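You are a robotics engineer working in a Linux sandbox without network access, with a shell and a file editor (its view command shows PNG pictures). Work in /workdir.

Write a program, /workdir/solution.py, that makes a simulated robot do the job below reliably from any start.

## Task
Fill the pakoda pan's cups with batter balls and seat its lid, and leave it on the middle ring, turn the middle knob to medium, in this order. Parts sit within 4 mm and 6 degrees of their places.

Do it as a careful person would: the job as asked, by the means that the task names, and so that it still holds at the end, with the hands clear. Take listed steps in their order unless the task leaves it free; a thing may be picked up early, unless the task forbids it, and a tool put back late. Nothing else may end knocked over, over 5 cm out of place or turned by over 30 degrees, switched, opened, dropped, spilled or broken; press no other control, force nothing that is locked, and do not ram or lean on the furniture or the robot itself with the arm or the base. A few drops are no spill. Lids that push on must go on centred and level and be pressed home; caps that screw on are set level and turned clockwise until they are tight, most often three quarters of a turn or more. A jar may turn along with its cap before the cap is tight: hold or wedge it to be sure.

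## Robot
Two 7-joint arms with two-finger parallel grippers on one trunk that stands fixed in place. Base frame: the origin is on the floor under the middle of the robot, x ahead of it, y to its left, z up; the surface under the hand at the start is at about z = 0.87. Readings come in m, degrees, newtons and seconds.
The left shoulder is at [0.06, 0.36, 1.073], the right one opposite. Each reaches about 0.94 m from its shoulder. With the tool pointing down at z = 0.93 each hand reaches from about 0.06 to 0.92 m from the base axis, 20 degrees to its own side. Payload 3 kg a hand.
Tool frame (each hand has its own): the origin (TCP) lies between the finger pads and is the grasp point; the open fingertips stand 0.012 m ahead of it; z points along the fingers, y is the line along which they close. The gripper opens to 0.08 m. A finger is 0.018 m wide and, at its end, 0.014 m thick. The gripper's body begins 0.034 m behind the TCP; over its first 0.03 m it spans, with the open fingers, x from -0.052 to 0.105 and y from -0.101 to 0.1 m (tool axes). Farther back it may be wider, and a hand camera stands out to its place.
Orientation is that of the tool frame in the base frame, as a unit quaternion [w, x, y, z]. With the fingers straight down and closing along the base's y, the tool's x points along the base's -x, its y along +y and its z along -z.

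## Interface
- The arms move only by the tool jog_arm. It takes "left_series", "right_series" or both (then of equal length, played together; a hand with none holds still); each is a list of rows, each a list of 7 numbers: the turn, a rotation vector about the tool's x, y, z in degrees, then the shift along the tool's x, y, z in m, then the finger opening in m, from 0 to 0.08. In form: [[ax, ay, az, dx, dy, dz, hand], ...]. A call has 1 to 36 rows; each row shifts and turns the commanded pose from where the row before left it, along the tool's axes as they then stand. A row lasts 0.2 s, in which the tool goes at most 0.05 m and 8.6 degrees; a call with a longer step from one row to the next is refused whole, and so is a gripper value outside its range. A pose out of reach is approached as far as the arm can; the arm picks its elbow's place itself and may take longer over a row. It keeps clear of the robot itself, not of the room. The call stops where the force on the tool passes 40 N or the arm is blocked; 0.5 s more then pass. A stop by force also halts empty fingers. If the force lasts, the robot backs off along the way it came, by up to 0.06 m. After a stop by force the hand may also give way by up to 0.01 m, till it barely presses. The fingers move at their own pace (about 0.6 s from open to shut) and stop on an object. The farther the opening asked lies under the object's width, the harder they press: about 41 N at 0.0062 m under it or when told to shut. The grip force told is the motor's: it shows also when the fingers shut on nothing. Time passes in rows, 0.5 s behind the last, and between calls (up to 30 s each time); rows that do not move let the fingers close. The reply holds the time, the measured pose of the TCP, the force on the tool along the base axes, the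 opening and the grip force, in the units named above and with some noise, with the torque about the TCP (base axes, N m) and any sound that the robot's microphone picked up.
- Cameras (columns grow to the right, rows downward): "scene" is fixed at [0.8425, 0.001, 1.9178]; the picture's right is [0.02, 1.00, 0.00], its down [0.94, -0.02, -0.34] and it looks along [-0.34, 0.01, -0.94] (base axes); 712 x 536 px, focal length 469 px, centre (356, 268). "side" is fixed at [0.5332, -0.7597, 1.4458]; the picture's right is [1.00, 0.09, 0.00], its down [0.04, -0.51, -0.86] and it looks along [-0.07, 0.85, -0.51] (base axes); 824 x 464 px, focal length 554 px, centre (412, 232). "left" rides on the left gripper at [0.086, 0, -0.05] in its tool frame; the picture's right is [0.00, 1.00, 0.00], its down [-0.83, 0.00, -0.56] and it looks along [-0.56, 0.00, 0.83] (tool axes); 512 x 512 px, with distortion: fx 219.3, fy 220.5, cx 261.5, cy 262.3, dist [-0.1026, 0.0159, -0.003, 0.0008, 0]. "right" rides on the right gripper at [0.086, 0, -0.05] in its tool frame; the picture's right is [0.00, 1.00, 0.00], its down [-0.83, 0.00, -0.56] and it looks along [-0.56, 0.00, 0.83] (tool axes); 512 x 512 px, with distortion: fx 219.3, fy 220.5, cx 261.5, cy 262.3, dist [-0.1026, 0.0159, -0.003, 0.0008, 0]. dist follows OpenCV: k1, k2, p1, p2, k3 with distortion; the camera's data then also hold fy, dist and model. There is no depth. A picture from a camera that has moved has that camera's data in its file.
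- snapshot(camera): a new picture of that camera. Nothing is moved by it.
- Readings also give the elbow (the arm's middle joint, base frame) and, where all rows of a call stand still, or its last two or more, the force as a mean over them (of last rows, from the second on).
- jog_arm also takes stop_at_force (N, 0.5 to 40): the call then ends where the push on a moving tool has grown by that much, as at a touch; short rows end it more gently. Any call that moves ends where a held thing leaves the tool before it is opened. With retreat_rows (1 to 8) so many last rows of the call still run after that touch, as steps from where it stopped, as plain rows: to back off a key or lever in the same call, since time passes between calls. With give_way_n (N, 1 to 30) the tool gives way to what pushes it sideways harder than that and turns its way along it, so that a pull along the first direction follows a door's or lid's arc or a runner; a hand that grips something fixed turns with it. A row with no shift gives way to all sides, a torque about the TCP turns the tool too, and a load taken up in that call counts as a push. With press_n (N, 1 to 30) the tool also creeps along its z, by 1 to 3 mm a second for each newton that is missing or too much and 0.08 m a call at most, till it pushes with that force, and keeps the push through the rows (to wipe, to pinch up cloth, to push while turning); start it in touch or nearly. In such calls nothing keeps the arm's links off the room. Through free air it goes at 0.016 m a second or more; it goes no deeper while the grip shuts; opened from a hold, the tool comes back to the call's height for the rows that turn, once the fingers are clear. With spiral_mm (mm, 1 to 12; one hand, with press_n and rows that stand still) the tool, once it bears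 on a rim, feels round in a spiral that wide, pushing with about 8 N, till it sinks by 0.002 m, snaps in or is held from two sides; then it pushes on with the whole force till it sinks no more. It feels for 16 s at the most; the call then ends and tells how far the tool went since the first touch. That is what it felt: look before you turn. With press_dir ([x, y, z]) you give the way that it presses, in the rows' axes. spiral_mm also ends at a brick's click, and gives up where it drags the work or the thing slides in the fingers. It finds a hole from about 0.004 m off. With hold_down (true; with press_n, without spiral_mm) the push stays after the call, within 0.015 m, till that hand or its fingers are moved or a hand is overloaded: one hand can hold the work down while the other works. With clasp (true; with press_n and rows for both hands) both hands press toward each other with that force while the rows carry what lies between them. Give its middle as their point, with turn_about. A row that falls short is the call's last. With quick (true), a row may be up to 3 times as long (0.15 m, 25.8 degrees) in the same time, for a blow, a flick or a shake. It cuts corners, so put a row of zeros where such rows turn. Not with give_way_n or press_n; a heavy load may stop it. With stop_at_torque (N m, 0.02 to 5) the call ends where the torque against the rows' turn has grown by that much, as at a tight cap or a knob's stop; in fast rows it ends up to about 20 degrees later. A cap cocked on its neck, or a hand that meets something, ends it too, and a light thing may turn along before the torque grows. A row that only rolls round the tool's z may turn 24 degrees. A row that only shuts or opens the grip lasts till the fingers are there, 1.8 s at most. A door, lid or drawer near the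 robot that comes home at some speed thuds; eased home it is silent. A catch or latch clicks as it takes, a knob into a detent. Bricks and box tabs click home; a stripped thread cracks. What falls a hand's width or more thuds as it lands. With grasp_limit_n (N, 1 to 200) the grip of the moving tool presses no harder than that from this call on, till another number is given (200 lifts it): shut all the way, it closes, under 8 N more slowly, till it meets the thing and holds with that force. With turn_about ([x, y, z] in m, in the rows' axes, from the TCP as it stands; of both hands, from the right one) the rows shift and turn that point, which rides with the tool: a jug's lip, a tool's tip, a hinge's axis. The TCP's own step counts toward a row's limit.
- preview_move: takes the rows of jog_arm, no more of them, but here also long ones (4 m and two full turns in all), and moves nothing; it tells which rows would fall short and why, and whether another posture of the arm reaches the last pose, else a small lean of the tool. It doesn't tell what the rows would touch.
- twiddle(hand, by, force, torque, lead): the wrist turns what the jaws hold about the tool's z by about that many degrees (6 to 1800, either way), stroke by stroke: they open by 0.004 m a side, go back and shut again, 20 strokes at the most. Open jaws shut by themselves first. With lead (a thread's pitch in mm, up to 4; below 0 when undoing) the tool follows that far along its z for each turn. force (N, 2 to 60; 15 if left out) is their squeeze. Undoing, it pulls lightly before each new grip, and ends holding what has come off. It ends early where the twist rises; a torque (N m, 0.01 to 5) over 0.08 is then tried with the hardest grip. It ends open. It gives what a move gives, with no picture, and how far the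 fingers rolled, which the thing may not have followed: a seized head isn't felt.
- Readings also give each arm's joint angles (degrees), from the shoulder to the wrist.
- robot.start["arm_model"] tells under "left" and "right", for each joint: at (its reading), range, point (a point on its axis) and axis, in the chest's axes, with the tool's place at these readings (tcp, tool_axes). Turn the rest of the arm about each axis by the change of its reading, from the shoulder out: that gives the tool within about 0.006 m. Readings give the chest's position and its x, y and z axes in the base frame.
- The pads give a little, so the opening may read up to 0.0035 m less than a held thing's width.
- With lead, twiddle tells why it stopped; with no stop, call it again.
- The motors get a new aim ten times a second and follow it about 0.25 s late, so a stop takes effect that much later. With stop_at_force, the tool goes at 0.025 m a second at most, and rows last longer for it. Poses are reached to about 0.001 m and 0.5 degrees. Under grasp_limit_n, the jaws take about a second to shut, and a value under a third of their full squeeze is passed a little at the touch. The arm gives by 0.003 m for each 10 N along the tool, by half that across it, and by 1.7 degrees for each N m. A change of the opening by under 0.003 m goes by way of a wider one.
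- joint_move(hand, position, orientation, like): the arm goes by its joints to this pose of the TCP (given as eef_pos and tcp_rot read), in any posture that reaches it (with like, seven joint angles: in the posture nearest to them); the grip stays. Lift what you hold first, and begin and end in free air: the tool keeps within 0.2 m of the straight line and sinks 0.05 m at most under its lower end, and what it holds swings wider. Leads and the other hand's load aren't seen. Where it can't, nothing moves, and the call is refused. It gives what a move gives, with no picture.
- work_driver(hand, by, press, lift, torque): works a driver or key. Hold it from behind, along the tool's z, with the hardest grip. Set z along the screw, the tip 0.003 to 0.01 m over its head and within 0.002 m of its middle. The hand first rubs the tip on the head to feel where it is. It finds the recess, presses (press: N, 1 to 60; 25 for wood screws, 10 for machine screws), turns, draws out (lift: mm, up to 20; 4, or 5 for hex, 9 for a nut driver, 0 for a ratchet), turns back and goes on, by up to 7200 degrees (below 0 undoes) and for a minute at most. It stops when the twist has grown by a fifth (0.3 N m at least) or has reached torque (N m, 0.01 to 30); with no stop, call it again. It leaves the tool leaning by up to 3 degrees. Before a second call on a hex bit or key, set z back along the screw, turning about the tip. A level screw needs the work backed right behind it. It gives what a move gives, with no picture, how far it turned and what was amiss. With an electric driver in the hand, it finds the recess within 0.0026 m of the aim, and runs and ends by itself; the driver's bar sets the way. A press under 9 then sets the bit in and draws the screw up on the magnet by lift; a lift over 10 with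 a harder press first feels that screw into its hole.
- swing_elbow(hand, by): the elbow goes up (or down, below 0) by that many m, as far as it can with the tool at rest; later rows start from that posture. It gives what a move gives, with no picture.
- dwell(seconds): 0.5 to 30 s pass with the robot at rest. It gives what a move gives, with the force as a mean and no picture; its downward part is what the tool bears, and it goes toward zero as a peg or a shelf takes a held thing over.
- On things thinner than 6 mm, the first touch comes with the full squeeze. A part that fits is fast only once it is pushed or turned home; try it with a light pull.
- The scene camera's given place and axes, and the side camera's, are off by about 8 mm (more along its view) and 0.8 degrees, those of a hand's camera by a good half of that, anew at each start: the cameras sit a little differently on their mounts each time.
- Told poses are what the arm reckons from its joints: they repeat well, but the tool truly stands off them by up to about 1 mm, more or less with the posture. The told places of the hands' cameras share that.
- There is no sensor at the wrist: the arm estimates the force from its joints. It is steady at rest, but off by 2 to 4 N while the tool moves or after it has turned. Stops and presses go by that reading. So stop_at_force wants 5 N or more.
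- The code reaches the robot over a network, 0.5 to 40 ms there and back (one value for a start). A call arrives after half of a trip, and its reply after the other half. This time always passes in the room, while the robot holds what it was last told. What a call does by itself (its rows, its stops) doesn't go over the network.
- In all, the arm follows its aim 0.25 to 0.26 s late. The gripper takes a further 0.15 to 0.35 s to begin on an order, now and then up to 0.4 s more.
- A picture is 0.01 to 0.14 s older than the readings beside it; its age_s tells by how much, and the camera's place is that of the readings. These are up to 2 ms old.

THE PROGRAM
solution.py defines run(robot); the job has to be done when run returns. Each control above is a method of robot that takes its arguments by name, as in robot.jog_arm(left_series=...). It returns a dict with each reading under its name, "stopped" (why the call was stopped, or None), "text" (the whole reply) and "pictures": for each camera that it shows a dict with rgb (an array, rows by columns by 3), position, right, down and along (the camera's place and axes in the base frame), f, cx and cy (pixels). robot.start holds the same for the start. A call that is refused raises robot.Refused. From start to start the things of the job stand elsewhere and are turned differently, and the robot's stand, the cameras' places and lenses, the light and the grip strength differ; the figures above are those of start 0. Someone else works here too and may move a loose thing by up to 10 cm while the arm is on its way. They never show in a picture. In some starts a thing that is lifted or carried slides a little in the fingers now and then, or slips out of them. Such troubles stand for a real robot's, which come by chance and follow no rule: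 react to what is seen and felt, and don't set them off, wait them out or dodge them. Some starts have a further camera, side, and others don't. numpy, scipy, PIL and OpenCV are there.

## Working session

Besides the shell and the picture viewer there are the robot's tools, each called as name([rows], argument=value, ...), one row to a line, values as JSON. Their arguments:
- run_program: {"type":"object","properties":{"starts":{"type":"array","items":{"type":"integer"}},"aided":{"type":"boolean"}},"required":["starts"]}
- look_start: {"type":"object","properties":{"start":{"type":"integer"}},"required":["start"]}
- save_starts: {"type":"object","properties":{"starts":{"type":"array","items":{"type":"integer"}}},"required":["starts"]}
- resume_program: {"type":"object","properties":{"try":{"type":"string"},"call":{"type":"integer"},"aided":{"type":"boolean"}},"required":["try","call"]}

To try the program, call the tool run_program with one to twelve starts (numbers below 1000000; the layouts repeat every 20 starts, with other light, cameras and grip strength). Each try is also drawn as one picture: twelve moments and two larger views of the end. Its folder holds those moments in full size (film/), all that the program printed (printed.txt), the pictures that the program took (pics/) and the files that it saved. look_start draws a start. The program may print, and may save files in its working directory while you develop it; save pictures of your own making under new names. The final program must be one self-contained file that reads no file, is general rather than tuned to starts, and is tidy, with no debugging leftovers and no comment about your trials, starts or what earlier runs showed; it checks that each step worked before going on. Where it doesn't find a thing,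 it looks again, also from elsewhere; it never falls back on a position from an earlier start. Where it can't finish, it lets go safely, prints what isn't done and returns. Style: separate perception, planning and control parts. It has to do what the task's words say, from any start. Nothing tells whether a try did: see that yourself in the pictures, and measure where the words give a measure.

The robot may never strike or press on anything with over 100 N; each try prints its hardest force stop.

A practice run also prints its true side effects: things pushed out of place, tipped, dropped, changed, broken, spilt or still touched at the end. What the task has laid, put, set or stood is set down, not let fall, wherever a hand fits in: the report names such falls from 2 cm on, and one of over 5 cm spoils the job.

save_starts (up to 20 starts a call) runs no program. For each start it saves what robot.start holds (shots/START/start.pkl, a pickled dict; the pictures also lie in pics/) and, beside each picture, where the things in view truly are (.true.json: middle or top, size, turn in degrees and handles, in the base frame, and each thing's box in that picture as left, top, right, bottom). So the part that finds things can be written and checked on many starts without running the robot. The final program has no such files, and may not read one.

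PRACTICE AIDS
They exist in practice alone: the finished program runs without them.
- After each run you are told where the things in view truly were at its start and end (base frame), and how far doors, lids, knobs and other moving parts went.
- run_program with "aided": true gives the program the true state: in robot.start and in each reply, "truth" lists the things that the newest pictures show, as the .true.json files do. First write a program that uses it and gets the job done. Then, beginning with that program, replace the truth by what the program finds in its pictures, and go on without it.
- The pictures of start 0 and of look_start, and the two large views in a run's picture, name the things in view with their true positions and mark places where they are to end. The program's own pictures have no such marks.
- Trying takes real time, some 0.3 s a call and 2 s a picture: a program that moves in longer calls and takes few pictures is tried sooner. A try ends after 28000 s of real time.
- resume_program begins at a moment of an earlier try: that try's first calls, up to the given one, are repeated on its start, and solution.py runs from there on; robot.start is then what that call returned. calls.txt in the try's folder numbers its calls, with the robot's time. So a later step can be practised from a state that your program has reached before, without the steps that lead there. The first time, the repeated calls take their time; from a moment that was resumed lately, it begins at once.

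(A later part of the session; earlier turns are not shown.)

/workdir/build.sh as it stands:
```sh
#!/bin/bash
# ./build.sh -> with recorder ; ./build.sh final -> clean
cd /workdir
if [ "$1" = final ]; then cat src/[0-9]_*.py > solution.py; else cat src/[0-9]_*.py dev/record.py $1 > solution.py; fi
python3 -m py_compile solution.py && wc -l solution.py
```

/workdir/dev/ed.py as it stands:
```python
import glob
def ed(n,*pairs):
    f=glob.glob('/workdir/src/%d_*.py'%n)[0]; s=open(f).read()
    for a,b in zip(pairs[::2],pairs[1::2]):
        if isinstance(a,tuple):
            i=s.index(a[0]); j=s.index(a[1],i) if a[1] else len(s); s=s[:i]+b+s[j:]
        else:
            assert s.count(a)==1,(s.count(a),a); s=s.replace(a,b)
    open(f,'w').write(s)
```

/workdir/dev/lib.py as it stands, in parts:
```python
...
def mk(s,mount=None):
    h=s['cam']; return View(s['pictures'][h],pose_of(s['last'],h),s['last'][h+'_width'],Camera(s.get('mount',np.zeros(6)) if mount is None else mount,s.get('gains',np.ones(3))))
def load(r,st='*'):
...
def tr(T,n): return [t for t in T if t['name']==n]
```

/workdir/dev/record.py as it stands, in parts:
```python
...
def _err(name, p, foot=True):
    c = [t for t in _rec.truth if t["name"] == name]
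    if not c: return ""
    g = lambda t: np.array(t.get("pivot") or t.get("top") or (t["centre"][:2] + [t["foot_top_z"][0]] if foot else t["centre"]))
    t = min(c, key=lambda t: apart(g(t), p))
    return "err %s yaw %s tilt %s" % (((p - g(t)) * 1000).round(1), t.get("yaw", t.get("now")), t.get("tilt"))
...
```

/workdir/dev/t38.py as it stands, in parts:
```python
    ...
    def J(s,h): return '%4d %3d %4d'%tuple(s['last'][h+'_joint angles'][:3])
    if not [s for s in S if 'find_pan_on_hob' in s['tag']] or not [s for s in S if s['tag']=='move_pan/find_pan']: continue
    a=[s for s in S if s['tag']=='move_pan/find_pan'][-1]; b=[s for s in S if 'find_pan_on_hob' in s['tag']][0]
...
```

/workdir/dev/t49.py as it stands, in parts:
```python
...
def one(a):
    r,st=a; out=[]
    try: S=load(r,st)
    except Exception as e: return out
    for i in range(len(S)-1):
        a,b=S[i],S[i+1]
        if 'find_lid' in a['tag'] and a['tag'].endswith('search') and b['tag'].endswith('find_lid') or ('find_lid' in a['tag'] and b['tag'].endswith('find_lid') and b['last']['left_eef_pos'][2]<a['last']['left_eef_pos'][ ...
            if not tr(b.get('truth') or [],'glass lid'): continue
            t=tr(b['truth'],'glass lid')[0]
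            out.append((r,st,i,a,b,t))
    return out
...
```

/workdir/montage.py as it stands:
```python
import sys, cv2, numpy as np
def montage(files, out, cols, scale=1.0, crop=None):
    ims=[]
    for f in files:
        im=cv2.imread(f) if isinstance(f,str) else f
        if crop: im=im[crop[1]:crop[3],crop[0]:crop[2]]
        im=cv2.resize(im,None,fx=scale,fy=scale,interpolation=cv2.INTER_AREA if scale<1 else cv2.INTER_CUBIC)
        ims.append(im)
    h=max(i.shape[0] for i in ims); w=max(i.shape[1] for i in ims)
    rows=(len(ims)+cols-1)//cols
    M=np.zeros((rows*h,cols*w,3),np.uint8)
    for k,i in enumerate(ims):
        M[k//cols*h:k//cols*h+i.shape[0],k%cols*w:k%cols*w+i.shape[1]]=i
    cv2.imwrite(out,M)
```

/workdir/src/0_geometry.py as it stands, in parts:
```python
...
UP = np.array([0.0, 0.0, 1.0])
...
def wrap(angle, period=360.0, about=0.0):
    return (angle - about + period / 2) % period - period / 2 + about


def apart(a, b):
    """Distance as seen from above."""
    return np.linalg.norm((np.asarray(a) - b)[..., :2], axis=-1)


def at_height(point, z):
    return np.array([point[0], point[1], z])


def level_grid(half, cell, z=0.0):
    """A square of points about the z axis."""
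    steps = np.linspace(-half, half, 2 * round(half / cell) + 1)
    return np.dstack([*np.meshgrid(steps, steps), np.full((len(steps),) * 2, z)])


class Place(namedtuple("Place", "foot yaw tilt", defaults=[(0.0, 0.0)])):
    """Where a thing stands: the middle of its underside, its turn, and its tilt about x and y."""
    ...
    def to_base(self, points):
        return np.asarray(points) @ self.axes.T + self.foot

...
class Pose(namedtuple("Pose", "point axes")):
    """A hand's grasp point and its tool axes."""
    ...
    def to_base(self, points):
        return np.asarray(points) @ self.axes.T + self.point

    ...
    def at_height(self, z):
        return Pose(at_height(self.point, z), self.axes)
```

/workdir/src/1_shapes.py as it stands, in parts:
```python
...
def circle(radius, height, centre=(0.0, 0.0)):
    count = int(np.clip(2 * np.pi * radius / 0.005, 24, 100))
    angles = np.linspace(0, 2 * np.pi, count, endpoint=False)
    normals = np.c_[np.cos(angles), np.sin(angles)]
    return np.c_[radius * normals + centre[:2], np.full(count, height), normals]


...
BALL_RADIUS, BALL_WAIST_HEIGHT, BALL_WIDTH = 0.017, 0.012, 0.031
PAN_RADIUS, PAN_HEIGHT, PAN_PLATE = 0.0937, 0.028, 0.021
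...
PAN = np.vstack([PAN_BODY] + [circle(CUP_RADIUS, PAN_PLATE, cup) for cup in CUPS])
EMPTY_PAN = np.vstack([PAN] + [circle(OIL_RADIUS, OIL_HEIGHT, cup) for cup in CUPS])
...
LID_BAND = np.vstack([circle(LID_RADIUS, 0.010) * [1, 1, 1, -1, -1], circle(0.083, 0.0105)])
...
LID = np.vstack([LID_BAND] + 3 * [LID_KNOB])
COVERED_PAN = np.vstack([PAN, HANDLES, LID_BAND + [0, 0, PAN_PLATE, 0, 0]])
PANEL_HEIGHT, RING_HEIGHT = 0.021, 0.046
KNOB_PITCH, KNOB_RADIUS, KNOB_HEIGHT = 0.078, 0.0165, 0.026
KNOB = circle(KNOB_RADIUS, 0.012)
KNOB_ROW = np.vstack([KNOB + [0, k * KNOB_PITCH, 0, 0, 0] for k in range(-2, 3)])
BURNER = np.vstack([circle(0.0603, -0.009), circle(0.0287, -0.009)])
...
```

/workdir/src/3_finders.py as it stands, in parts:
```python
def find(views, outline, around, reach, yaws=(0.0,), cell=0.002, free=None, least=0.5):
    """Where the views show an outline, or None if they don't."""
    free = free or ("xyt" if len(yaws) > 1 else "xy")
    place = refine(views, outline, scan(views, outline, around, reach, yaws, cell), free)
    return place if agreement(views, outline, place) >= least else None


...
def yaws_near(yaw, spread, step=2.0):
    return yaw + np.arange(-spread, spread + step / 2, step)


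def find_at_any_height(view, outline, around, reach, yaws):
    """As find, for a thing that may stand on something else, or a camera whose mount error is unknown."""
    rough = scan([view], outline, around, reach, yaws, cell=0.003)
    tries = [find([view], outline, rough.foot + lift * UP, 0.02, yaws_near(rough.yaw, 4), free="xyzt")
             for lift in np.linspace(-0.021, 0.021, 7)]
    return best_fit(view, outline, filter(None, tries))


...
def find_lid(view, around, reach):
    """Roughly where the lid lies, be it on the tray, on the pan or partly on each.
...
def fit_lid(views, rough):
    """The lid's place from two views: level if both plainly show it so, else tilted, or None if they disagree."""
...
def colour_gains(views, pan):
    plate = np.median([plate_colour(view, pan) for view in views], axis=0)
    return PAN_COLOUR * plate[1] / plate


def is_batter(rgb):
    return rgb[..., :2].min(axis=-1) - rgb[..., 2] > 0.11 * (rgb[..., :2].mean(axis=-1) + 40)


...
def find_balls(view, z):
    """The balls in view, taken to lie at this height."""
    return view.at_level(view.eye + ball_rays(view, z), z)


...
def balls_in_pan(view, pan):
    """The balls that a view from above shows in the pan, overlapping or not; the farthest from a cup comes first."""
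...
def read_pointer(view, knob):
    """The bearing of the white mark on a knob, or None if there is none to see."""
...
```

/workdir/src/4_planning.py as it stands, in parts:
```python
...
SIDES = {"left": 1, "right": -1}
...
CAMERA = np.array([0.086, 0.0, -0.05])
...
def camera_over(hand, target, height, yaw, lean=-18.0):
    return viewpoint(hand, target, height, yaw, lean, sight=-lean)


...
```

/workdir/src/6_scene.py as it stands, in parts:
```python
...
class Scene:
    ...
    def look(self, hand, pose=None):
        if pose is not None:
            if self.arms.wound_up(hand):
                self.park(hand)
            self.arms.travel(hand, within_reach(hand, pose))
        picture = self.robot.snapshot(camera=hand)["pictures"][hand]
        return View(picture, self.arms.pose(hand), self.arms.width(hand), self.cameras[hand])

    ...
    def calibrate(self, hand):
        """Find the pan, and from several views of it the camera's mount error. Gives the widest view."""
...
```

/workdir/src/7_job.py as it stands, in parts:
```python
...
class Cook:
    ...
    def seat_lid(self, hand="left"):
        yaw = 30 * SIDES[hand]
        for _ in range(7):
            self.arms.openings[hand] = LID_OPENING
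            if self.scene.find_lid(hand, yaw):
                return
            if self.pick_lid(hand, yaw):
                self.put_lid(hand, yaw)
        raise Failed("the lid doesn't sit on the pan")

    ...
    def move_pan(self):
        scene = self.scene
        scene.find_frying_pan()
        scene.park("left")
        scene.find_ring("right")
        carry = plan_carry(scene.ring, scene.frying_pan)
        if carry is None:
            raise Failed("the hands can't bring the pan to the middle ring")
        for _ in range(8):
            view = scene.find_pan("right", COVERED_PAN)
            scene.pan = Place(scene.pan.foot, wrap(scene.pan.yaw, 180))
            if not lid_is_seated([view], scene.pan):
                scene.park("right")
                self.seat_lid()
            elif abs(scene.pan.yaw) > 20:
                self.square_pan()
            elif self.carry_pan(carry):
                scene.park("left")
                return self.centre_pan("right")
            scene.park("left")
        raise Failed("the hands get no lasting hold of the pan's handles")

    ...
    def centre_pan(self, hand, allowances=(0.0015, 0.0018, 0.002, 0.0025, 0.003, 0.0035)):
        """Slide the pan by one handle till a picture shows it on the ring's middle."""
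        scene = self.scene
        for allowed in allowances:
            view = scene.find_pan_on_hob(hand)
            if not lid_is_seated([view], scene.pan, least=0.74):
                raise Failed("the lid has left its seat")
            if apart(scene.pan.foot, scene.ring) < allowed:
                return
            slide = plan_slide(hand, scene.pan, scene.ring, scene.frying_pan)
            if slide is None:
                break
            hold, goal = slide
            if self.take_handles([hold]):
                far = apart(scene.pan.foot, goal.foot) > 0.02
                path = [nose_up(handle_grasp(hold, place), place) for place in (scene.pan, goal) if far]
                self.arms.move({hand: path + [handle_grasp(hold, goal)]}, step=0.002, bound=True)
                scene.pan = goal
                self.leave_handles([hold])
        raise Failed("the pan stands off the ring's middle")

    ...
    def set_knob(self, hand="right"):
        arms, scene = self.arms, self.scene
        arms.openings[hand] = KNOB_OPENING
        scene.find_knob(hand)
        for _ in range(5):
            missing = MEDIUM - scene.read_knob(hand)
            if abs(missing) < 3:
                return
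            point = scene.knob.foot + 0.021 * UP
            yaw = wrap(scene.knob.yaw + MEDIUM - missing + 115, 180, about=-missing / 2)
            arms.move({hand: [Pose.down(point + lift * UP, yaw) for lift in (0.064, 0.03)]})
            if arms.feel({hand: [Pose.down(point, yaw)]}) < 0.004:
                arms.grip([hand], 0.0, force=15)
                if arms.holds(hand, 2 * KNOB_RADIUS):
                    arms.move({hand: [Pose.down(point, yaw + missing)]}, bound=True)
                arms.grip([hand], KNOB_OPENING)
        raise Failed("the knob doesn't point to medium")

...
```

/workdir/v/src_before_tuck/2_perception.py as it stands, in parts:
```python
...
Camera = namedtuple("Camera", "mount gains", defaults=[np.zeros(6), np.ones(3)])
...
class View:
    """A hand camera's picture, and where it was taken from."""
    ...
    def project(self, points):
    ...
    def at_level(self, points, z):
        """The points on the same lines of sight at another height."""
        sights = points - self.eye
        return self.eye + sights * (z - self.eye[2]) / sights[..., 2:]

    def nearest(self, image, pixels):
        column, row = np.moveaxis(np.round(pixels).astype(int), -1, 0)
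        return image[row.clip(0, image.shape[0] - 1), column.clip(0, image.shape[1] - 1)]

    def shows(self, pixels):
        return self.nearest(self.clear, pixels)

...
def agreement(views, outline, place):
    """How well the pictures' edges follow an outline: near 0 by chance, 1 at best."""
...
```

View /workdir/v/f303.png

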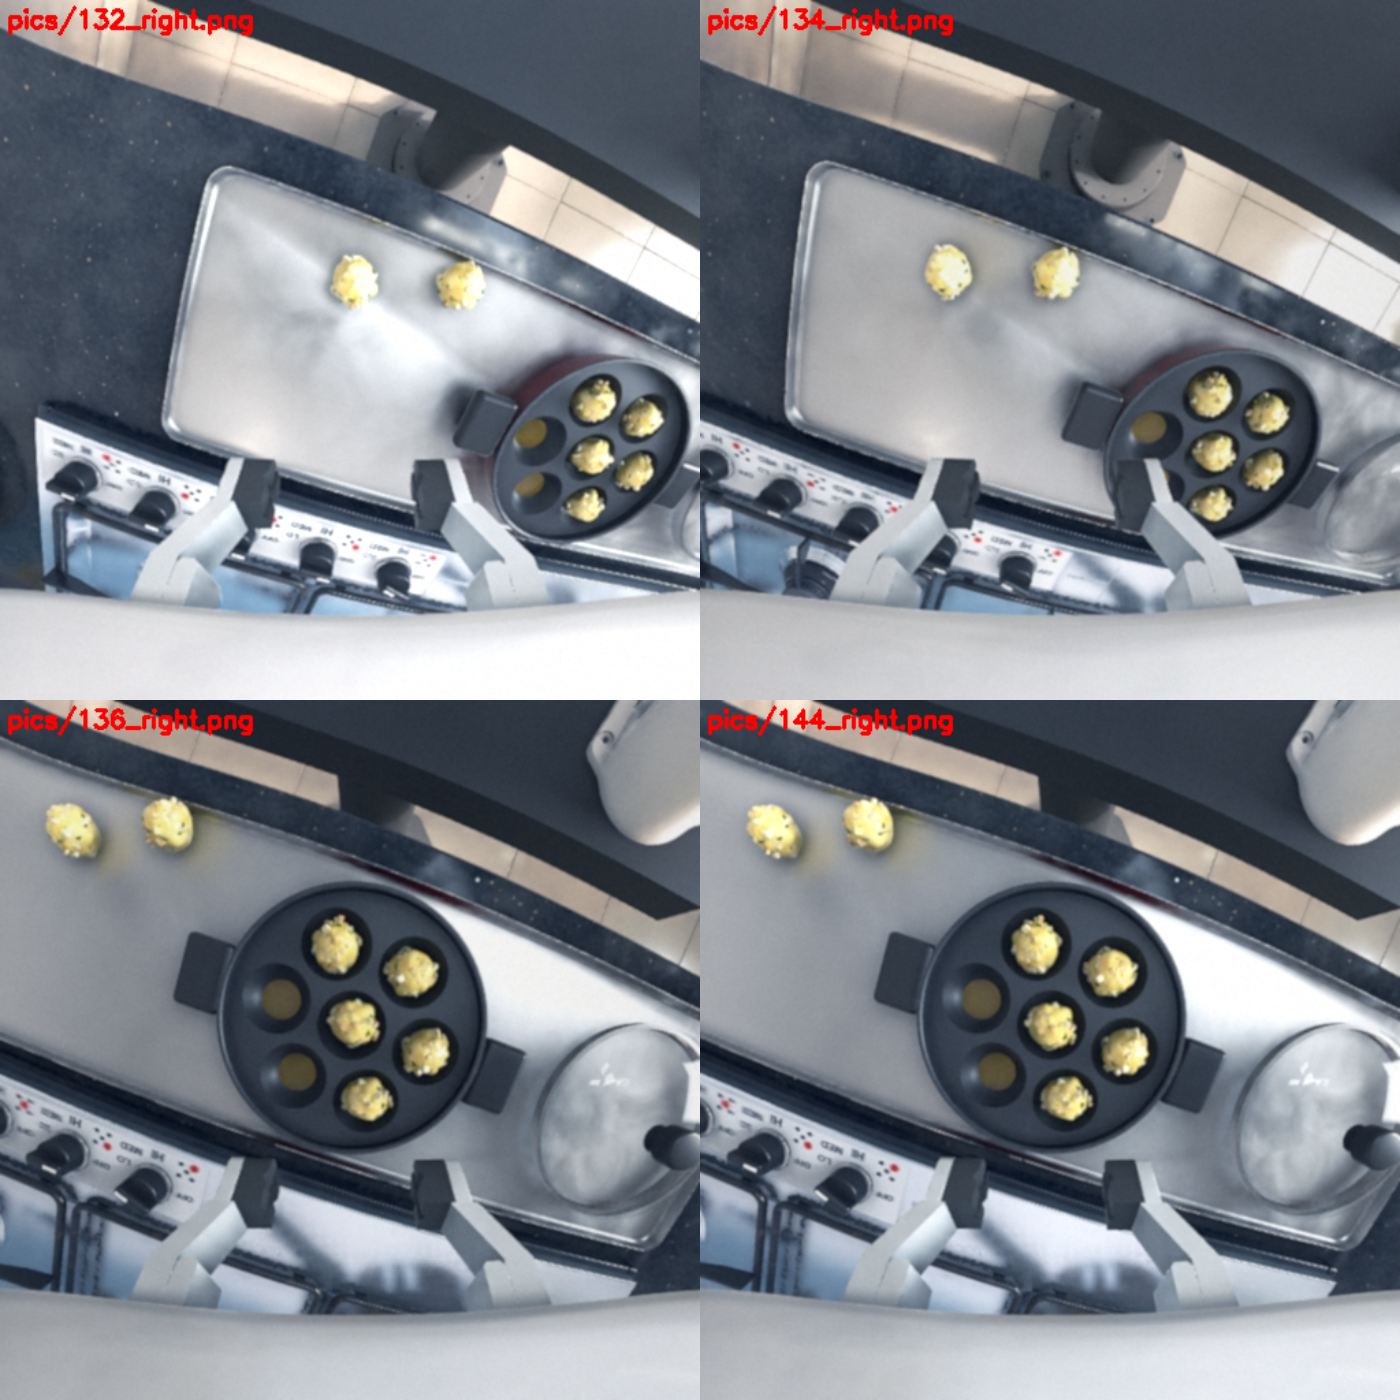

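```bash
cd /workdir/dev; cat >> lib.py <<'E'
def from_pic(f,cam=Camera(),opening=0.048):
    p=json.load(open(f[:-3]+'json')); p['rgb']=cv2.imread(f)[...,::-1]
    A=np.array([p['right'],p['down'],p['along']]).T; M=np.array([[0,1,0],[-0.83,0,-0.56],[-0.56,0,0.83]]).T
    R=Rotation.from_matrix(A@np.linalg.inv(M)).as_matrix()
    return View(p,Pose(np.array(p['position'])-R@CAMERA,R),opening,cam)
E
cat > t54.py <<'E'
from lib import *
d='/workdir/runs/027_start303/pics/'
pan=Place(np.array([.457,.115,.874]),0.)
F=sorted(glob.glob(d+'*right.png'))
vs=[from_pic(f,opening=.08) for f in F[:5]][::-1]; ps=[find_at_any_height(v,EMPTY_PAN,pan.foot,.03,yaws_near(0,4)) for v in vs]
m,pan=calibrate(vs,EMPTY_PAN,ps); cam=Camera(m,colour_gains(vs,pan)); print(cam,pan); pickle.dump(tuple(cam),open('/tmp/cam303.pkl','wb'))
ims=[]
for f in F:
    n=int(f.split('/')[-1][:3])
    if not 100<n<175: continue
    v=from_pic(f,cam); B=find_balls(v,.886); o=[]
    for c in ([.395,-.218,.886],[.391,-.129,.886]):
        c=np.array(c); ok=len(B) and apart(B,c).min()<.008; o.append(int(ok))
        u=v.project(c)
        if not ok and v.shows(u) and len(ims)<6:
            a=cv2.getRectSubPix(v.balanced.astype(np.float32),(64,64),tuple(map(float,u))); raw=cv2.getRectSubPix(v.rgb,(64,64),tuple(map(float,u)))
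            if len(ims)<2: print(raw[32,12:54:3].round().astype(int).T)
            ims.append(np.vstack([cv2.resize(x.astype(np.uint8),(230,230),interpolation=0) for x in (raw[...,::-1],np.dstack([is_batter(a)*255]*3))]))
    print(n,o,end='; ')
cv2.imwrite('/workdir/v/f303.png',np.hstack(ims))
E
python3 t54.py
```

```text
Camera(mount=array([ 0.0042, -0.0039, -0.0036, -0.0108,  0.0052, -0.004 ]), gains=array([1.0032, 1.    , 0.9984])) Place(foot=array([0.4558, 0.1145, 0.8739]), yaw=np.float64(0.4491937907366581), tilt=array([0., 0.]))
104 [1, 1]; [[134 174 234 254 255 254 254 255 255 254 254 254 255 237]
 [140 170 214 240 253 254 254 255 255 254 254 254 255 237]
 [141 140 139 152 179 207 203 236 251 240 239 244 239 205]]
[[149 213 249 253 255 251 255 255 254 255 255 243 176 185]
 [153 200 230 240 239 236 254 255 254 255 255 245 181 191]
 [152 153 154 158 148 159 235 252 245 252 252 230 178 195]]
106 [0, 0]; 109 [1, 0]; 111 [1, 1]; 113 [1, 1]; 118 [0, 0]; 125 [0, 0]; 127 [0, 0]; 129 [0, 1]; 132 [0, 0]; 134 [0, 0]; 136 [0, 1]; 144 [0, 1]; 146 [0, 1]; 149 [0, 0]; 151 [0, 0]; 153 [0, 0]; 155 [0, 1]; 157 [0, 1]; 160 [0, 1]; 162 [0, 0]; 164 [0, 1]; 166 [0, 0]; 168 [0, 0]; 170 [0, 0]; 172 [0, 1]; 
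```

View /workdir/v/f303.png

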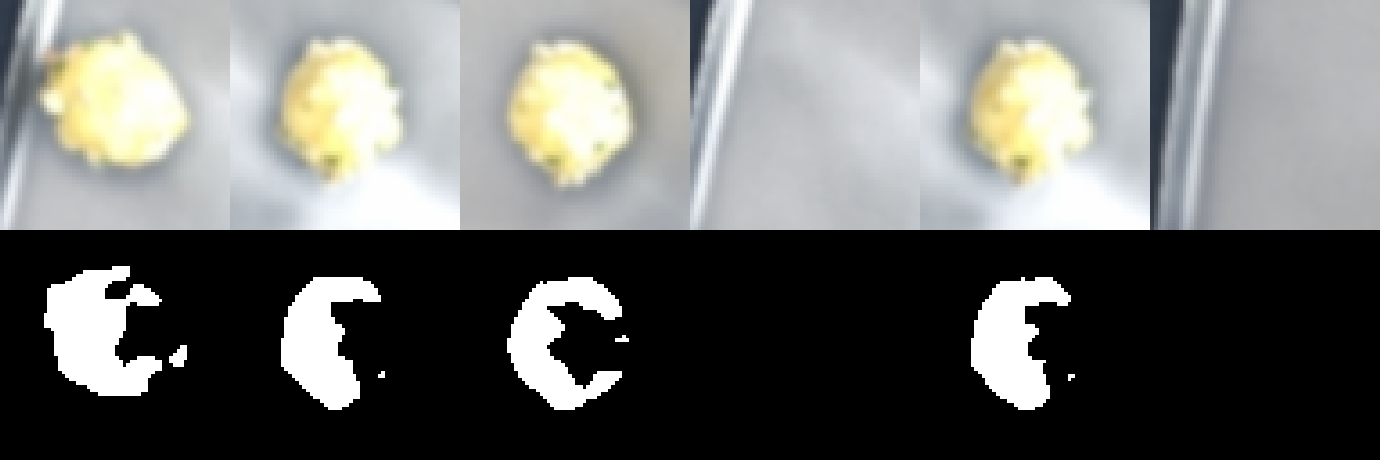

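```bash
cd /workdir/dev; ls ../shots | wc -l; cat > t55.py <<'E'
from lib import *
import re,os
D=[]
for d in sorted(os.listdir('/workdir/runs')):
    m=re.match(r'(\d+)_start(\d+)',d)
    if not m or int(m[1]) not in (14,15,20,26): continue
    S=pickle.load(open('/workdir/runs/'+d+'/shots.pkl','rb'))
    if 'gains' not in S[0]:
        g=[s for s in load(int(m[1]),int(m[2])) if s['cam']=='right'][-1]['gains']
        for s in S: s['gains']=g
    for s in S:
        if s['cam']=='right' and any(k in s['tag'] for k in ('pick_ball','look_into','find_loose')): s['run']=d; D.append(s)
pickle.dump(D,open('/tmp/ballshots.pkl','wb')); print(len(D))
R={}
for s in D:
    if 'pick_ball' in s['tag'] and s['last']['right_eef_pos'][2]>1.0:
        p=s['pictures']['right']; p['rgb']=cv2.imdecode(p['rgb'],1); v=mk(s)
        for b in tr(s['truth'],'batter ball'):
            c=np.array(b['centre'])
            if apart(c,v.eye)<.02:
                col=v.nearest(v.rgb,v.project(c+level_grid(.01,.002))).reshape(-1,3); R.setdefault(s['run'],[]).append((np.median(col[:,1]),is_batter(v.nearest(v.balanced,v.project(c+level_grid(.01,.002)))).mean()))
        p['rgb']=None
print(sorted([(int(np.max(r,0)[0]),round(float(np.min(r,0)[1]),2)) for r in R.values()]))
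E
python3 t55.py
```

```text
20
514
[(178, 0.94), (187, 0.98), (189, 0.93), (191, 0.98), (193, 0.97), (194, 0.98), (200, 0.98), (211, 0.98), (215, 0.98), (218, 0.97), (220, 0.97), (222, 0.98), (223, 0.98), (224, 0.98), (225, 0.91), (228, 0.92), (231, 0.93), (235, 0.93), (236, 0.86), (236, 0.95), (237, 0.95), (239, 0.91), (242, 0.83), (245, 0.87), (245, 0.88), (246, 0.88), (249, 0.92), (250, 0.83), (253, 0.75)]
```

```bash
cd /workdir/dev; cat > t56.py <<'E'
import lib
from lib import *
from multiprocessing import Pool
D=pickle.load(open('/tmp/ballshots.pkl','rb'))
old=is_batter
def v1(d,lim):
    def f(rgb):
        lo=rgb[...,:2].min(-1); return old(rgb)|((lo>lim)&(lo-rgb[...,2]>d))
    return f
def v2(a,b):
    def f(rgb):
        lo=rgb[...,:2].min(-1); return lo-rgb[...,2]>np.minimum(0.11*(rgb[...,:2].mean(-1)+40),a+b*(255-lo))
    return f
VAR=eval(sys.argv[1]); G=eval(sys.argv[2])
def one(s):
    raw=cv2.imdecode(s['pictures']['right']['rgb'],1); out={}
    T=np.array([b['centre'] for b in tr(s['truth'],'batter ball')]).reshape(-1,3)
    t=tr(s['truth'],'pakoda pan'); pan=t and Place(np.array(t[0]['centre'])-0.014*UP,t[0]['yaw']+90)
    here=np.array(s['last']['right_eef_pos'])
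    kind='pan' if 'look_into' in s['tag'] else 'wide' if 'loose' in s['tag'] else 'above' if here[2]>1 else 'close'
    for g in G:
        q=dict(s,pictures={'right':dict(s['pictures']['right'],rgb=np.clip(raw*float(g),0,255))}); v=mk(q)
        k=1/s['gains'].min(); v.balanced=v.balanced*k
        for name,f in VAR.items():
            lib.is_batter=f
            if kind=='pan':
                want=T[apart(T,pan.foot)<.09]; v0=v.rgb; v.rgb=v0*k; B=np.reshape(balls_in_pan(v,pan),(-1,3)); v.rgb=v0; test=B
            else:
                B=find_balls(v,.886); want=T[T[:,2]<.8905]
                if kind!='wide': want=want[apart(want,v.eye if kind=='above' else here)<.025]
                test=B[(B[:,0]<(pan.foot[0] if pan else .45)+.15)&(B[:,0]>(pan.foot[0] if pan else .45)-.2)&(apart(B,v.eye)<.3)]
                if pan: test=test[apart(test,pan.foot)>.11]
            e=[apart(B,w).min() if len(B) else 1 for w in want]
            out[kind,g,name]=(e,sum(apart(T,b).min()>.015 if len(T) else 1 for b in test))
    return out
with Pool(2) as p: O=p.map(one,[s for i,s in enumerate(D) if 'pick' not in s['tag'] or i%int(sys.argv[3])==0])
for kind in ('wide','above','close','pan'):
    for g in G:
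        l='%-5s %.2f'%(kind,g)
        for name in VAR:
            r=[o[kind,g,name] for o in O if (kind,g,name) in o]; e=np.concatenate([x[0] for x in r]); ok=e<.008
            l+=' | %s miss %2d/%d fp %d e %.1f %.1f'%(name,(~ok).sum(),len(e),sum(x[1] for x in r),1000*e[ok].mean(),1000*np.percentile(e[ok],98))
        print(l)
E
time python3 t56.py "dict(old=old,a=v1(3,245),b=v2(3,1.0),c=v2(2,.5))" "(0.6,1,1.2,1.45)" 3
```

```text
wide  0.60 | old miss  0/229 fp 0 e 2.1 5.7 | a miss  0/229 fp 0 e 2.1 5.7 | b miss  0/229 fp 0 e 2.1 5.7 | c miss  0/229 fp 0 e 2.1 5.7
wide  1.00 | old miss  0/229 fp 0 e 2.1 5.5 | a miss  1/229 fp 14 e 2.2 5.5 | b miss  1/229 fp 4 e 2.2 5.5 | c miss  1/229 fp 10 e 2.2 5.6
wide  1.20 | old miss  0/229 fp 0 e 2.1 5.5 | a miss  0/229 fp 0 e 2.2 5.5 | b miss  0/229 fp 0 e 2.2 5.5 | c miss  0/229 fp 2 e 2.2 5.5
wide  1.45 | old miss 20/229 fp 0 e 2.2 5.9 | a miss  0/229 fp 9 e 2.1 5.4 | b miss  0/229 fp 10 e 2.1 5.4 | c miss  0/229 fp 8 e 2.1 5.5
above 0.60 | old miss  0/67 fp 0 e 1.6 3.1 | a miss  0/67 fp 0 e 1.6 3.1 | b miss  0/67 fp 0 e 1.6 3.1 | c miss  0/67 fp 0 e 1.6 3.1
above 1.00 | old miss  0/67 fp 0 e 1.6 3.3 | a miss  2/67 fp 26 e 1.7 3.7 | b miss  2/67 fp 21 e 1.7 3.7 | c miss  3/67 fp 40 e 1.8 4.7
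above 1.20 | old miss  5/67 fp 0 e 1.9 6.3 | a miss  1/67 fp 10 e 1.8 3.7 | b miss  0/67 fp 9 e 1.7 3.7 | c miss  0/67 fp 15 e 1.7 3.8
above 1.45 | old miss 28/67 fp 0 e 1.7 4.5 | a miss  4/67 fp 2 e 2.0 7.5 | b miss  5/67 fp 2 e 2.0 7.5 | c miss  4/67 fp 1 e 1.9 7.5
close 0.60 | old miss  0/65 fp 1 e 2.0 3.6 | a miss  0/65 fp 1 e 2.0 3.6 | b miss  0/65 fp 1 e 2.0 3.6 | c miss  0/65 fp 1 e 2.0 3.6
close 1.00 | old miss  0/65 fp 1 e 2.0 3.6 | a miss  0/65 fp 7 e 2.0 3.6 | b miss  0/65 fp 3 e 2.0 3.5 | c miss  1/65 fp 10 e 2.0 3.6
close 1.20 | old miss  0/65 fp 1 e 2.1 4.2 | a miss  0/65 fp 7 e 2.0 3.6 | b miss  0/65 fp 6 e 2.0 3.6 | c miss  0/65 fp 8 e 2.0 3.6
close 1.45 | old miss  8/65 fp 0 e 2.3 6.0 | a miss  0/65 fp 3 e 2.2 4.6 | b miss  0/65 fp 3 e 2.2 3.9 | c miss  0/65 fp 3 e 2.2 4.2
pan   0.60 | old miss  0/148 fp 0 e 1.5 2.7 | a miss  0/148 fp 0 e 1.5 2.7 | b miss  0/148 fp 0 e 1.5 2.7 | c miss  0/148 fp 0 e 1.5 2.7
pan   1.00 | old miss  0/148 fp 0 e 1.5 2.7 | a miss  0/148 fp 0 e 1.5 2.7 | b miss  0/148 fp 0 e 1.5 2.7 | c miss  0/148 fp 0 e 1.5 2.7
pan   1.20 | old miss  6/148 fp 0 e 1.5 2.8 | a miss  1/148 fp 0 e 1.5 2.8 | b miss  0/148 fp 0 e 1.5 2.8 | c miss  0/148 fp 0 e 1.5 2.8
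pan   1.45 | old miss 57/148 fp 0 e 1.6 2.8 | a miss 14/148 fp 0 e 1.5 2.8 | b miss 12/148 fp 0 e 1.5 2.8 | c miss 10/148 fp 0 e 1.5 2.8
real	2m32.647s
user	4m50.808s
sys	0m3.440s
```

```bash
cd /workdir/dev; cp -r ../src /tmp/src_027; cat > e62.py <<'E'
from ed import ed
ed(2,'np.minimum(self.rgb * camera.gains, 255 * camera.gains.min())','np.minimum(self.rgb * camera.gains / camera.gains.min(), 255)')
ed(3,'view.nearest(view.rgb, view.project(pan.to_base(spots)))','view.nearest(view.balanced, view.project(pan.to_base(spots)))',
('def is_batter','def find_balls'),'''def is_yellow(rgb):
    return rgb[..., :2].min(axis=-1) - rgb[..., 2] > 0.11 * (rgb[..., :2].mean(axis=-1) + 40)


def is_batter(rgb):
    """Yellow, or so bright that the camera has lost the colour."""
    return is_yellow(rgb) | (2 * rgb[..., :2].min(axis=-1) - rgb[..., 2].clip(max=PALE) > 258)


PALE = 240


def round_blobs(view, mask, z):
    """Yields the misfit and the line of sight of each blob that would have a ball's size at about this height."""
    size = view.focal[0] * BALL_RADIUS / (view.eye[2] - z)
    brush = cv2.getStructuringElement(cv2.MORPH_ELLIPSE, (2 * int(0.2 * size) + 1,) * 2)
    depth = ndimage.distance_transform_edt(ndimage.binary_fill_holes(ndimage.binary_closing(mask & view.clear, brush)))
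    border = np.argwhere(depth == 1)[:, ::-1]
    while depth.max() > 0.4 * size:
        _, radius, _, middle = cv2.minMaxLoc(depth)
        cv2.circle(depth, middle, int(1.5 * radius) + 1, 0, cv2.FILLED)
        rim = border[apart(border, middle) < 1.5 * radius + 1]
        sights = view.rays(rim)
        axis = np.linalg.lstsq(sights, np.ones(len(rim)), rcond=None)[0]
        ray = axis / np.linalg.norm(axis)
        radii = np.linalg.norm(np.cross(sights, ray), axis=1) * (z - view.eye[2]) / ray[2] / BALL_RADIUS
        yellow_share = is_yellow(view.nearest(view.balanced, rim)).mean()
        if len(rim) > 3.5 * radius and 0.7 < radii.mean() < 1.35 and yellow_share > 0.3:
            yield np.mean((radii - 1) ** 2), ray


def ball_rays(view, z):
    """The lines of sight to the balls. Glare may be part of a ball or of the steel beside it: the rounder fit wins."""
    blobs = [blob for test in (is_yellow, is_batter) for blob in round_blobs(view, test(view.balanced), z)]
    rays = []
    for _, ray in sorted(blobs, key=lambda blob: blob[0]):
        if all(np.linalg.norm(ray - other) > BALL_RADIUS * ray[2] / (z - view.eye[2]) for other in rays):
            rays.append(ray)
    return np.reshape(rays, (-1, 3))


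''','ndimage.uniform_filter(is_batter(','ndimage.uniform_filter(is_yellow(')
E
python3 e62.py; sed -i 's/lib.is_batter=f/lib.PALE=f/; s/^        k=1\/s.*$/        k=1/' t56.py; time python3 t56.py "dict(white=240,pale=255)" "(1,1.2,1.45)" 3
```

```text
wide  1.00 | white miss  0/229 fp 0 e 2.1 5.5 | pale miss  0/229 fp 0 e 2.2 5.5
wide  1.20 | white miss  0/229 fp 0 e 2.1 5.5 | pale miss  0/229 fp 0 e 2.2 5.5
wide  1.45 | white miss 13/229 fp 0 e 2.1 5.5 | pale miss  6/229 fp 0 e 2.1 5.5
above 1.00 | white miss  0/67 fp 0 e 1.5 2.9 | pale miss  0/67 fp 0 e 1.6 3.5
above 1.20 | white miss  4/67 fp 0 e 1.9 6.2 | pale miss  3/67 fp 0 e 1.8 4.5
above 1.45 | white miss 24/67 fp 0 e 1.8 4.2 | pale miss 18/67 fp 0 e 1.8 7.5
close 1.00 | white miss  0/65 fp 1 e 2.1 3.8 | pale miss  0/65 fp 1 e 2.0 3.5
close 1.20 | white miss  0/65 fp 0 e 2.0 3.6 | pale miss  0/65 fp 0 e 2.0 3.6
close 1.45 | white miss  6/65 fp 1 e 2.1 5.1 | pale miss  5/65 fp 1 e 2.2 4.9
pan   1.00 | white miss  0/148 fp 0 e 1.5 2.7 | pale miss  0/148 fp 0 e 1.5 2.7
pan   1.20 | white miss  0/148 fp 0 e 1.5 2.8 | pale miss  0/148 fp 0 e 1.5 2.8
pan   1.45 | white miss  0/148 fp 0 e 1.5 2.8 | pale miss 12/148 fp 0 e 1.5 2.8
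real	1m51.547s
user	3m34.665s
sys	0m2.471s
```

```bash
cd /workdir/dev; python3 - <<'E'
from ed import ed
ed(3,('def is_batter','def round_blobs'),'''def is_batter(rgb):
    """Yellow, or faintly so where bright light has washed the colour out."""
    return is_yellow(rgb) | (2 * rgb[..., :2].min(axis=-1) - rgb[..., 2] > 258)


''',('        rim = border[apart','def ball_rays'),'''        rim = view.rays(border[apart(border, middle) < 1.5 * radius + 1])
        axis = np.linalg.lstsq(rim, np.ones(len(rim)), rcond=None)[0]
        ray = axis / np.linalg.norm(axis)
        radii = np.linalg.norm(np.cross(rim, ray), axis=1) * (z - view.eye[2]) / ray[2] / BALL_RADIUS
        colours = view.nearest(view.balanced, middle + radius * level_grid(0.8, 0.1)[..., :2])
        if len(rim) > 3.5 * radius and 0.7 < radii.mean() < 1.35 and is_yellow(colours).mean() > 0.15:
            yield np.mean((radii - 1) ** 2), ray


''')
E
time python3 t56.py "dict(new=0)" "(0.6,1,1.15,1.3,1.45)" 2; sed -i 's/if len(ims)<2: print.*/pass/; s/100<n<175/100<n<215/' t54.py; python3 t54.py | tail -1
```

```text
wide  0.60 | new miss  0/229 fp 0 e 2.1 5.7
wide  1.00 | new miss  0/229 fp 0 e 2.2 5.5
wide  1.15 | new miss  0/229 fp 0 e 2.2 5.5
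wide  1.30 | new miss  0/229 fp 0 e 2.1 5.5
wide  1.45 | new miss  0/229 fp 0 e 2.1 5.4
above 0.60 | new miss  0/90 fp 0 e 1.6 3.2
above 1.00 | new miss  0/90 fp 1 e 1.7 3.4
above 1.15 | new miss  0/90 fp 0 e 1.7 3.3
above 1.30 | new miss  1/90 fp 0 e 1.8 4.2
above 1.45 | new miss  4/90 fp 0 e 1.9 5.7
close 0.60 | new miss  0/123 fp 1 e 2.0 3.9
close 1.00 | new miss  0/123 fp 1 e 2.0 3.7
close 1.15 | new miss  0/123 fp 1 e 2.0 3.9
close 1.30 | new miss  0/123 fp 1 e 2.1 4.0
close 1.45 | new miss  1/123 fp 3 e 2.2 4.2
pan   0.60 | new miss  0/148 fp 0 e 1.5 2.7
pan   1.00 | new miss  0/148 fp 0 e 1.5 2.7
pan   1.15 | new miss  0/148 fp 0 e 1.5 2.7
pan   1.30 | new miss  2/148 fp 0 e 1.5 2.8
pan   1.45 | new miss 12/148 fp 0 e 1.5 2.8
104 [1, 1]; 106 [1, 1]; 109 [1, 1]; 111 [1, 1]; 113 [1, 1]; 118 [0, 0]; 125 [0, 1]; 127 [0, 1]; 129 [0, 1]; 132 [0, 1]; 134 [0, 1]; 136 [0, 1]; 144 [0, 1]; 146 [0, 1]; 149 [0, 1]; 151 [0, 1]; 153 [0, 1]; 155 [0, 1]; 157 [0, 1]; 160 [0, 1]; 162 [0, 1]; 164 [0, 1]; 166 [0, 1]; 168 [0, 1]; 170 [0, 1]; 172 [0, 1]; 175 [0, 1]; 177 [0, 1]; 179 [0, 1]; 181 [0, 1]; 183 [0, 1]; 185 [0, 1]; 187 [0, 1]; 192 [0, 0]; 199 [0, 1]; 201 [0, 1]; 203 [0, 1]; 205 [0, 1]; 207 [0, 1]; 209 [0, 1]; 212 [0, 1]; 214 [0, 1]; 
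real	2m30.033s
user	4m49.622s
sys	0m2.809s
```

```bash
cd /workdir/dev; python3 - <<'E'
from ed import ed
ed(7,'''        for _ in range(4):
            above = scene.look(hand, camera_over(hand, expected, 0.215, -20 * SIDES[hand]))
''','''        for yaw in (20, 50, -15, 85):
            above = scene.look(hand, camera_over(hand, expected, 0.215, -yaw * SIDES[hand]))
''','''            if not loose:
                return False
''','''            if not loose:
                continue
''')
E
cat > t57.py <<'E'
from lib import *
import re,os
from multiprocessing import Pool
G=(0.65,1,1.25)
def gv(s,g):
    h=s['cam']; return mk(dict(s,pictures={h:dict(s['pictures'][h],rgb=np.clip(s['pictures'][h]['rgb']*float(g),0,255))}))
def foot(s,n):
    t=tr(s['truth'],n)[0]; return np.array([*t['centre'][:2],t['foot_top_z'][0]]),t['yaw']+90
def one(a):
    S=load(*a); out={}
    L=[i for i,s in enumerate(S) if s['tag'].endswith('find_lid') and s['last']['left_eef_pos'][2]<1.01]
    for g in G:
      def put(k,f):
        try: out[k,g]=float(f())
        except (TypeError,AttributeError): out[k,g]=-1
        except IndexError: pass
      for name,i in (('lid',L[0]),('lid on',L[-1])):
        vs=[gv(S[i-1],g),gv(S[i],g)]; c,_=foot(S[i],'glass lid')
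        if apart(c,foot(S[i-1],'glass lid')[0])>.005: continue
        r=find_lid(vs[0],at_height(c,.874),.28); l=r and fit_lid(vs,Place(vs[0].at_level(r.foot,.889),0.))
        put(name,lambda:min(agreement([v],LID,l) for v in vs)*(apart(l.foot,c)<.003))
      p,y=foot(S[i],'pakoda pan'); pan=find(vs,PAN,p,.01,yaws_near(y,6,3))
      put('pan under',lambda:agreement(vs,PAN,pan)); put('seat',lambda:agreement(vs,LID_BAND,find(vs,LID_BAND,pan.foot+PAN_PLATE*UP,.006,cell=.001)))
      for tag in ('move_pan/find_pan','find_pan_on_hob'):
        s=[s for s in S if s['tag'].endswith(tag)][-1]; v=[gv(s,g)]; p,y=foot(s,'pakoda pan'); pan=find(v,COVERED_PAN,p,.02,yaws_near(y,6,3),least=.3)
        put(tag,lambda:agreement(v,COVERED_PAN,pan)); put(tag+' seat',lambda:agreement(v,LID_BAND,find(v,LID_BAND,pan.foot+PAN_PLATE*UP,.006,cell=.001)))
      s=[s for s in S if 'find_ring' in s['tag']][-1]; v=[gv(s,g)]; ring=np.array(tr(s['truth'],'middle ring')[0]['top'])
      put('ring',lambda:agreement(v,BURNER,find(v,BURNER,ring,.2,least=.3)))
      kn=ring+[-.256,-.21,PANEL_HEIGHT-RING_HEIGHT]
      s=[s for s in S if 'find_knob' in s['tag']][-1]; v=[gv(s,g)]; row=find(v,KNOB_ROW,kn,(.12,.25),yaws_near(0,10,1))
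      put('row',lambda:min(agreement(v,k,row) for k in np.split(KNOB_ROW,5))*(apart(row.foot,kn)<.006))
      for j in (0,-1):
        s=[s for s in S if 'read_knob' in s['tag']][j]; v=[gv(s,g)]; k=find(v,KNOB,kn,.008,cell=.001)
        put('knob%d'%j,lambda:agreement(v,KNOB,k)*(abs(wrap(read_pointer(v[0],k)-90-130*(j<0)))<5))
    return a,out
J=[(int(m[1]),int(m[2])) for m in (re.match(r'(\d+)_start(\d+)',d) for d in sorted(os.listdir('/workdir/runs'))) if m and int(m[1]) in (14,15)]
with Pool(2) as p: O=p.map(one,J)
np.set_printoptions(precision=2)
for k in dict.fromkeys(k for k,g in O[0][1]):
    print(k.ljust(24),*[np.sort([o[k,g] for a,o in O if (k,g) in o])[:3] for g in G])
E
time python3 t57.py
```

```text
lid                      [0.7  0.71 0.71] [0.73 0.73 0.75] [0.68 0.69 0.71]
lid on                   [0.73 0.74 0.74] [0.74 0.77 0.77] [0.73 0.76 0.76]
pan under                [0.64 0.65 0.65] [0.69 0.71 0.72] [0.7  0.73 0.74]
seat                     [0.91 0.91 0.91] [0.92 0.92 0.93] [0.89 0.9  0.91]
move_pan/find_pan        [0.77 0.78 0.78] [0.81 0.82 0.83] [0.82 0.84 0.84]
move_pan/find_pan seat   [0.94 0.95 0.95] [0.95 0.96 0.96] [0.95 0.95 0.95]
find_pan_on_hob          [0.58 0.63 0.63] [0.61 0.67 0.67] [0.62 0.68 0.69]
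find_pan_on_hob seat     [0.83 0.88 0.88] [0.84 0.9  0.9 ] [0.84 0.9  0.91]
ring                     [0.77 0.8  0.8 ] [0.8  0.83 0.83] [0.81 0.84 0.84]
row                      [0.48 0.48 0.56] [0.5  0.52 0.53] [0.49 0.5  0.57]
knob0                    [0.87 0.88 0.89] [0.88 0.9  0.9 ] [0.86 0.91 0.91]
knob-1                   [0.8  0.84 0.85] [0.8  0.85 0.85] [0.8  0.85 0.86]
real	1m1.981s
user	1m58.325s
sys	0m2.477s
```

```bash
cd /workdir/dev; cat > t58.py <<'E'
from lib import *
import re,os
R=[];N=[]
for d in sorted(os.listdir('/workdir/runs')):
    m=re.match(r'(\d+)_start(\d+)',d)
    if not m or int(m[1])<13 or not os.path.exists('/workdir/runs/'+d+'/shots.pkl'): continue
    S=[s for s in pickle.load(open('/workdir/runs/'+d+'/shots.pkl','rb')) if 'find_knob' in s['tag']]
    if not S: continue
    f=re.findall(r'refine KNOB_ROW \[([^\]]*)\] (\S+)',open('/workdir/runs/'+d+'/log.txt').read())[-1]; row=Place(np.array(f[0].split(),float),float(f[1]))
    s=S[-1]; s['pictures']['right']['rgb']=cv2.imdecode(s['pictures']['right']['rgb'],1); v=mk(s); N.append(len(S))
    R.append([agreement([v],KNOB+[0,k*KNOB_PITCH,0,0,0],row) for k in range(-3,4)])
R=np.array(R); np.set_printoptions(precision=2); print(len(R),np.bincount(N),R.min(0),R.mean(0),R.max(0),sep='\n')
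E
python3 t58.py
```

```text
64
[ 0 63  1]
[-0.04  0.04  0.64  0.71  0.75  0.59 -0.14]
[0.06 0.62 0.82 0.92 0.83 0.74 0.01]
[0.17 0.76 0.95 0.98 0.96 0.89 0.72]
```

```bash
cd /workdir/dev; sed -i 's/^R=np.array(R);.*/    if min(R[-1][1:6])<.52 or len(S)>1: print(d,len(S),np.round(R[-1],2),row.foot)/' t58.py; python3 t58.py
```

```text
013_start4 1 [-0.02  0.04  0.64  0.87  0.9   0.76  0.72] [ 0.6377 -0.2356  0.891 ]
018_start16 1 [0.12 0.5  0.71 0.87 0.92 0.84 0.05] [ 0.5379 -0.1061  0.8908]
018_start7 2 [-0.02  0.56  0.68  0.71  0.81  0.89  0.05] [ 0.5883 -0.2578  0.8904]
023_start213 1 [ 0.09  0.42  0.64  0.94  0.96  0.71 -0.02] [ 0.5888 -0.1572  0.8901]
026_start7 1 [0.12 0.49 0.75 0.83 0.96 0.84 0.07] [ 0.5893 -0.2567  0.8902]
```

```bash
cd /workdir/dev; python3 - <<'E'
from ed import ed
ed(3,'knob, row) > 0.45','knob, row) > 0.32')
import glob,re,numpy as np
A={}
for f in sorted(glob.glob('/workdir/runs/0[12]*/log.txt')):
    if int(f.split('/')[3][:3])<13: continue
    tag=''; cur={}
    for l in open(f):
        if ' PIC ' in l:
            for k,v in cur.items(): A.setdefault(k,[]).append(v)
            cur={}; tag=l.strip().split('/')[-1].split()[-1]
        m=re.match(r'\s+refine (\w+) \[.*?\] \S+ \[([^\]]*)\]',l)
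        if m: cur[tag,m[1]]=max(cur.get((tag,m[1]),0),np.mean(eval('['+m[2]+']')))
        m=re.match(r'\s+calibrate .*\[([^\]]*)\]$',l)
        if m: A.setdefault(('cal',''),[]).append(min(eval('['+m[1]+']')))
for k,v in A.items(): print(k,len(v),np.sort(v)[:8].round(2),np.median(v).round(2))
E
```

```text
('calibrate', 'EMPTY_PAN') 770 [0.74 0.75 0.75 0.75 0.76 0.77 0.77 0.77] 0.86
('cal', '') 154 [0.73 0.75 0.76 0.76 0.76 0.76 0.76 0.76] 0.82
('calibrate', 'LID') 77 [0.68 0.68 0.69 0.7  0.7  0.71 0.71 0.74] 0.86
('find_frying_pan', 'FRYING_PAN') 154 [0.44 0.47 0.47 0.49 0.81 0.83 0.83 0.85] 0.91
('survey', 'TRAY') 80 [0.31 0.33 0.38 0.5  0.71 0.72 0.75 0.77] 0.82
('find_pan', 'PAN') 257 [0.16 0.22 0.22 0.35 0.36 0.36 0.37 0.39] 0.91
('place_ball', 'PAN') 529 [0.14 0.54 0.67 0.72 0.72 0.73 0.73 0.73] 0.8
('find_lid', 'LID') 164 [0.39 0.54 0.55 0.55 0.56 0.57 0.59 0.63] 0.81
('find_lid', 'PAN') 153 [0.16 0.16 0.16 0.16 0.16 0.16 0.16 0.17] 0.23
('put_lid', 'PAN') 77 [0.1  0.19 0.25 0.53 0.55 0.55 0.57 0.58] 0.69
('put_lid', 'LID_BAND') 71 [0.36 0.45 0.48 0.48 0.49 0.5  0.53 0.53] 0.6
('find_lid', 'LID_BAND') 74 [0.76 0.77 0.88 0.9  0.9  0.91 0.92 0.92] 0.94
('find_ring', 'BURNER') 73 [0.78 0.8  0.81 0.81 0.81 0.82 0.82 0.82] 0.86
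('find_pan', 'COVERED_PAN') 122 [0.26 0.35 0.39 0.4  0.41 0.45 0.47 0.49] 0.85
('find_pan_on_hob', 'COVERED_PAN') 143 [0.62 0.62 0.62 0.62 0.63 0.63 0.65 0.65] 0.72
('find_knob', 'KNOB_ROW') 65 [0.65 0.72 0.73 0.74 0.74 0.75 0.75 0.75] 0.78
('read_knob', 'KNOB') 127 [0.1  0.3  0.64 0.72 0.78 0.78 0.79 0.8 ] 0.91
('find_pan', 'LID_BAND') 105 [0.71 0.79 0.94 0.94 0.95 0.95 0.95 0.95] 0.97
('find_pan_on_hob', 'LID_BAND') 129 [0.82 0.83 0.84 0.85 0.9  0.9  0.9  0.9 ] 0.94
('take_handles', 'PAN') 42 [0.29 0.31 0.32 0.32 0.33 0.34 0.35 0.35] 0.38
('_run', 'PAN') 3 [0.89 0.92 0.92] 0.92
```

```bash
cd /workdir/runs; grep -E "refine (TRAY|FRYING_PAN) .*\[0\.[0-5][0-9]?\]" 01[3-9]*/log.txt 02*/log.txt | cut -c1-140; for d in $(grep -lE "refine (TRAY|FRYING_PAN) .*\[0\.[0-5][0-9]?\]" 01[3-9]*/log.txt 02*/log.txt); do echo $d; grep -E "refine (TRAY|FRYING_PAN)" $d | cut -c1-100; done | head -30
```

```text
013_start15/log.txt:    refine FRYING_PAN [0.7229 0.1457 0.915 ] 0.0 [0.44] 
013_start15/log.txt:    refine FRYING_PAN [0.7231 0.1449 0.9153] 0.0 [0.47] 
013_start4/log.txt:    refine FRYING_PAN [0.8092 0.0713 0.9142] 0.0 [0.47] 
013_start4/log.txt:    refine FRYING_PAN [0.8083 0.0786 0.916 ] 0.0 [0.49] 
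013_start7/log.txt:    refine TRAY [0.4012 0.0023 0.8695] 4.5 [0.33] 
013_start7/log.txt:    refine TRAY [0.3962 0.157  0.8695] 3.7 [0.31] 
013_start7/log.txt:    refine TRAY [0.3763 0.0006 0.8695] 8.9 [0.38] 
013_start7/log.txt:    refine TRAY [0.3928 0.0015 0.8695] 5.0 [0.5] 
013_start15/log.txt
    refine FRYING_PAN [0.7229 0.1457 0.915 ] 0.0 [0.44] 
    refine FRYING_PAN [0.6845 0.3505 0.915 ] 0.0 [0.94] 
    refine TRAY [0.3631 0.1437 0.8693] -0.6 [0.87] 
    refine FRYING_PAN [0.7231 0.1449 0.9153] 0.0 [0.47] 
    refine FRYING_PAN [0.6846 0.3521 0.9153] 0.0 [0.91] 
013_start4/log.txt
    refine FRYING_PAN [0.8092 0.0713 0.9142] 0.0 [0.47] 
    refine FRYING_PAN [0.7847 0.301  0.9142] 0.0 [0.96] 
    refine TRAY [0.4495 0.064  0.87  ] -0.6 [0.89] 
    refine FRYING_PAN [0.8083 0.0786 0.916 ] 0.0 [0.49] 
    refine FRYING_PAN [0.7832 0.3011 0.916 ] 0.0 [0.95] 
013_start7/log.txt
    refine FRYING_PAN [0.7354 0.2014 0.9149] 0.0 [0.92] 
    refine TRAY [0.4012 0.0023 0.8695] 4.5 [0.33] 
    refine TRAY [0.3962 0.157  0.8695] 3.7 [0.31] 
    refine TRAY [0.3763 0.0006 0.8695] 8.9 [0.38] 
    refine TRAY [0.3928 0.0015 0.8695] 5.0 [0.5] 
```

```bash
cd /workdir; ./build.sh final; awk 'length>120' solution.py
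```

```text
1464 solution.py
```

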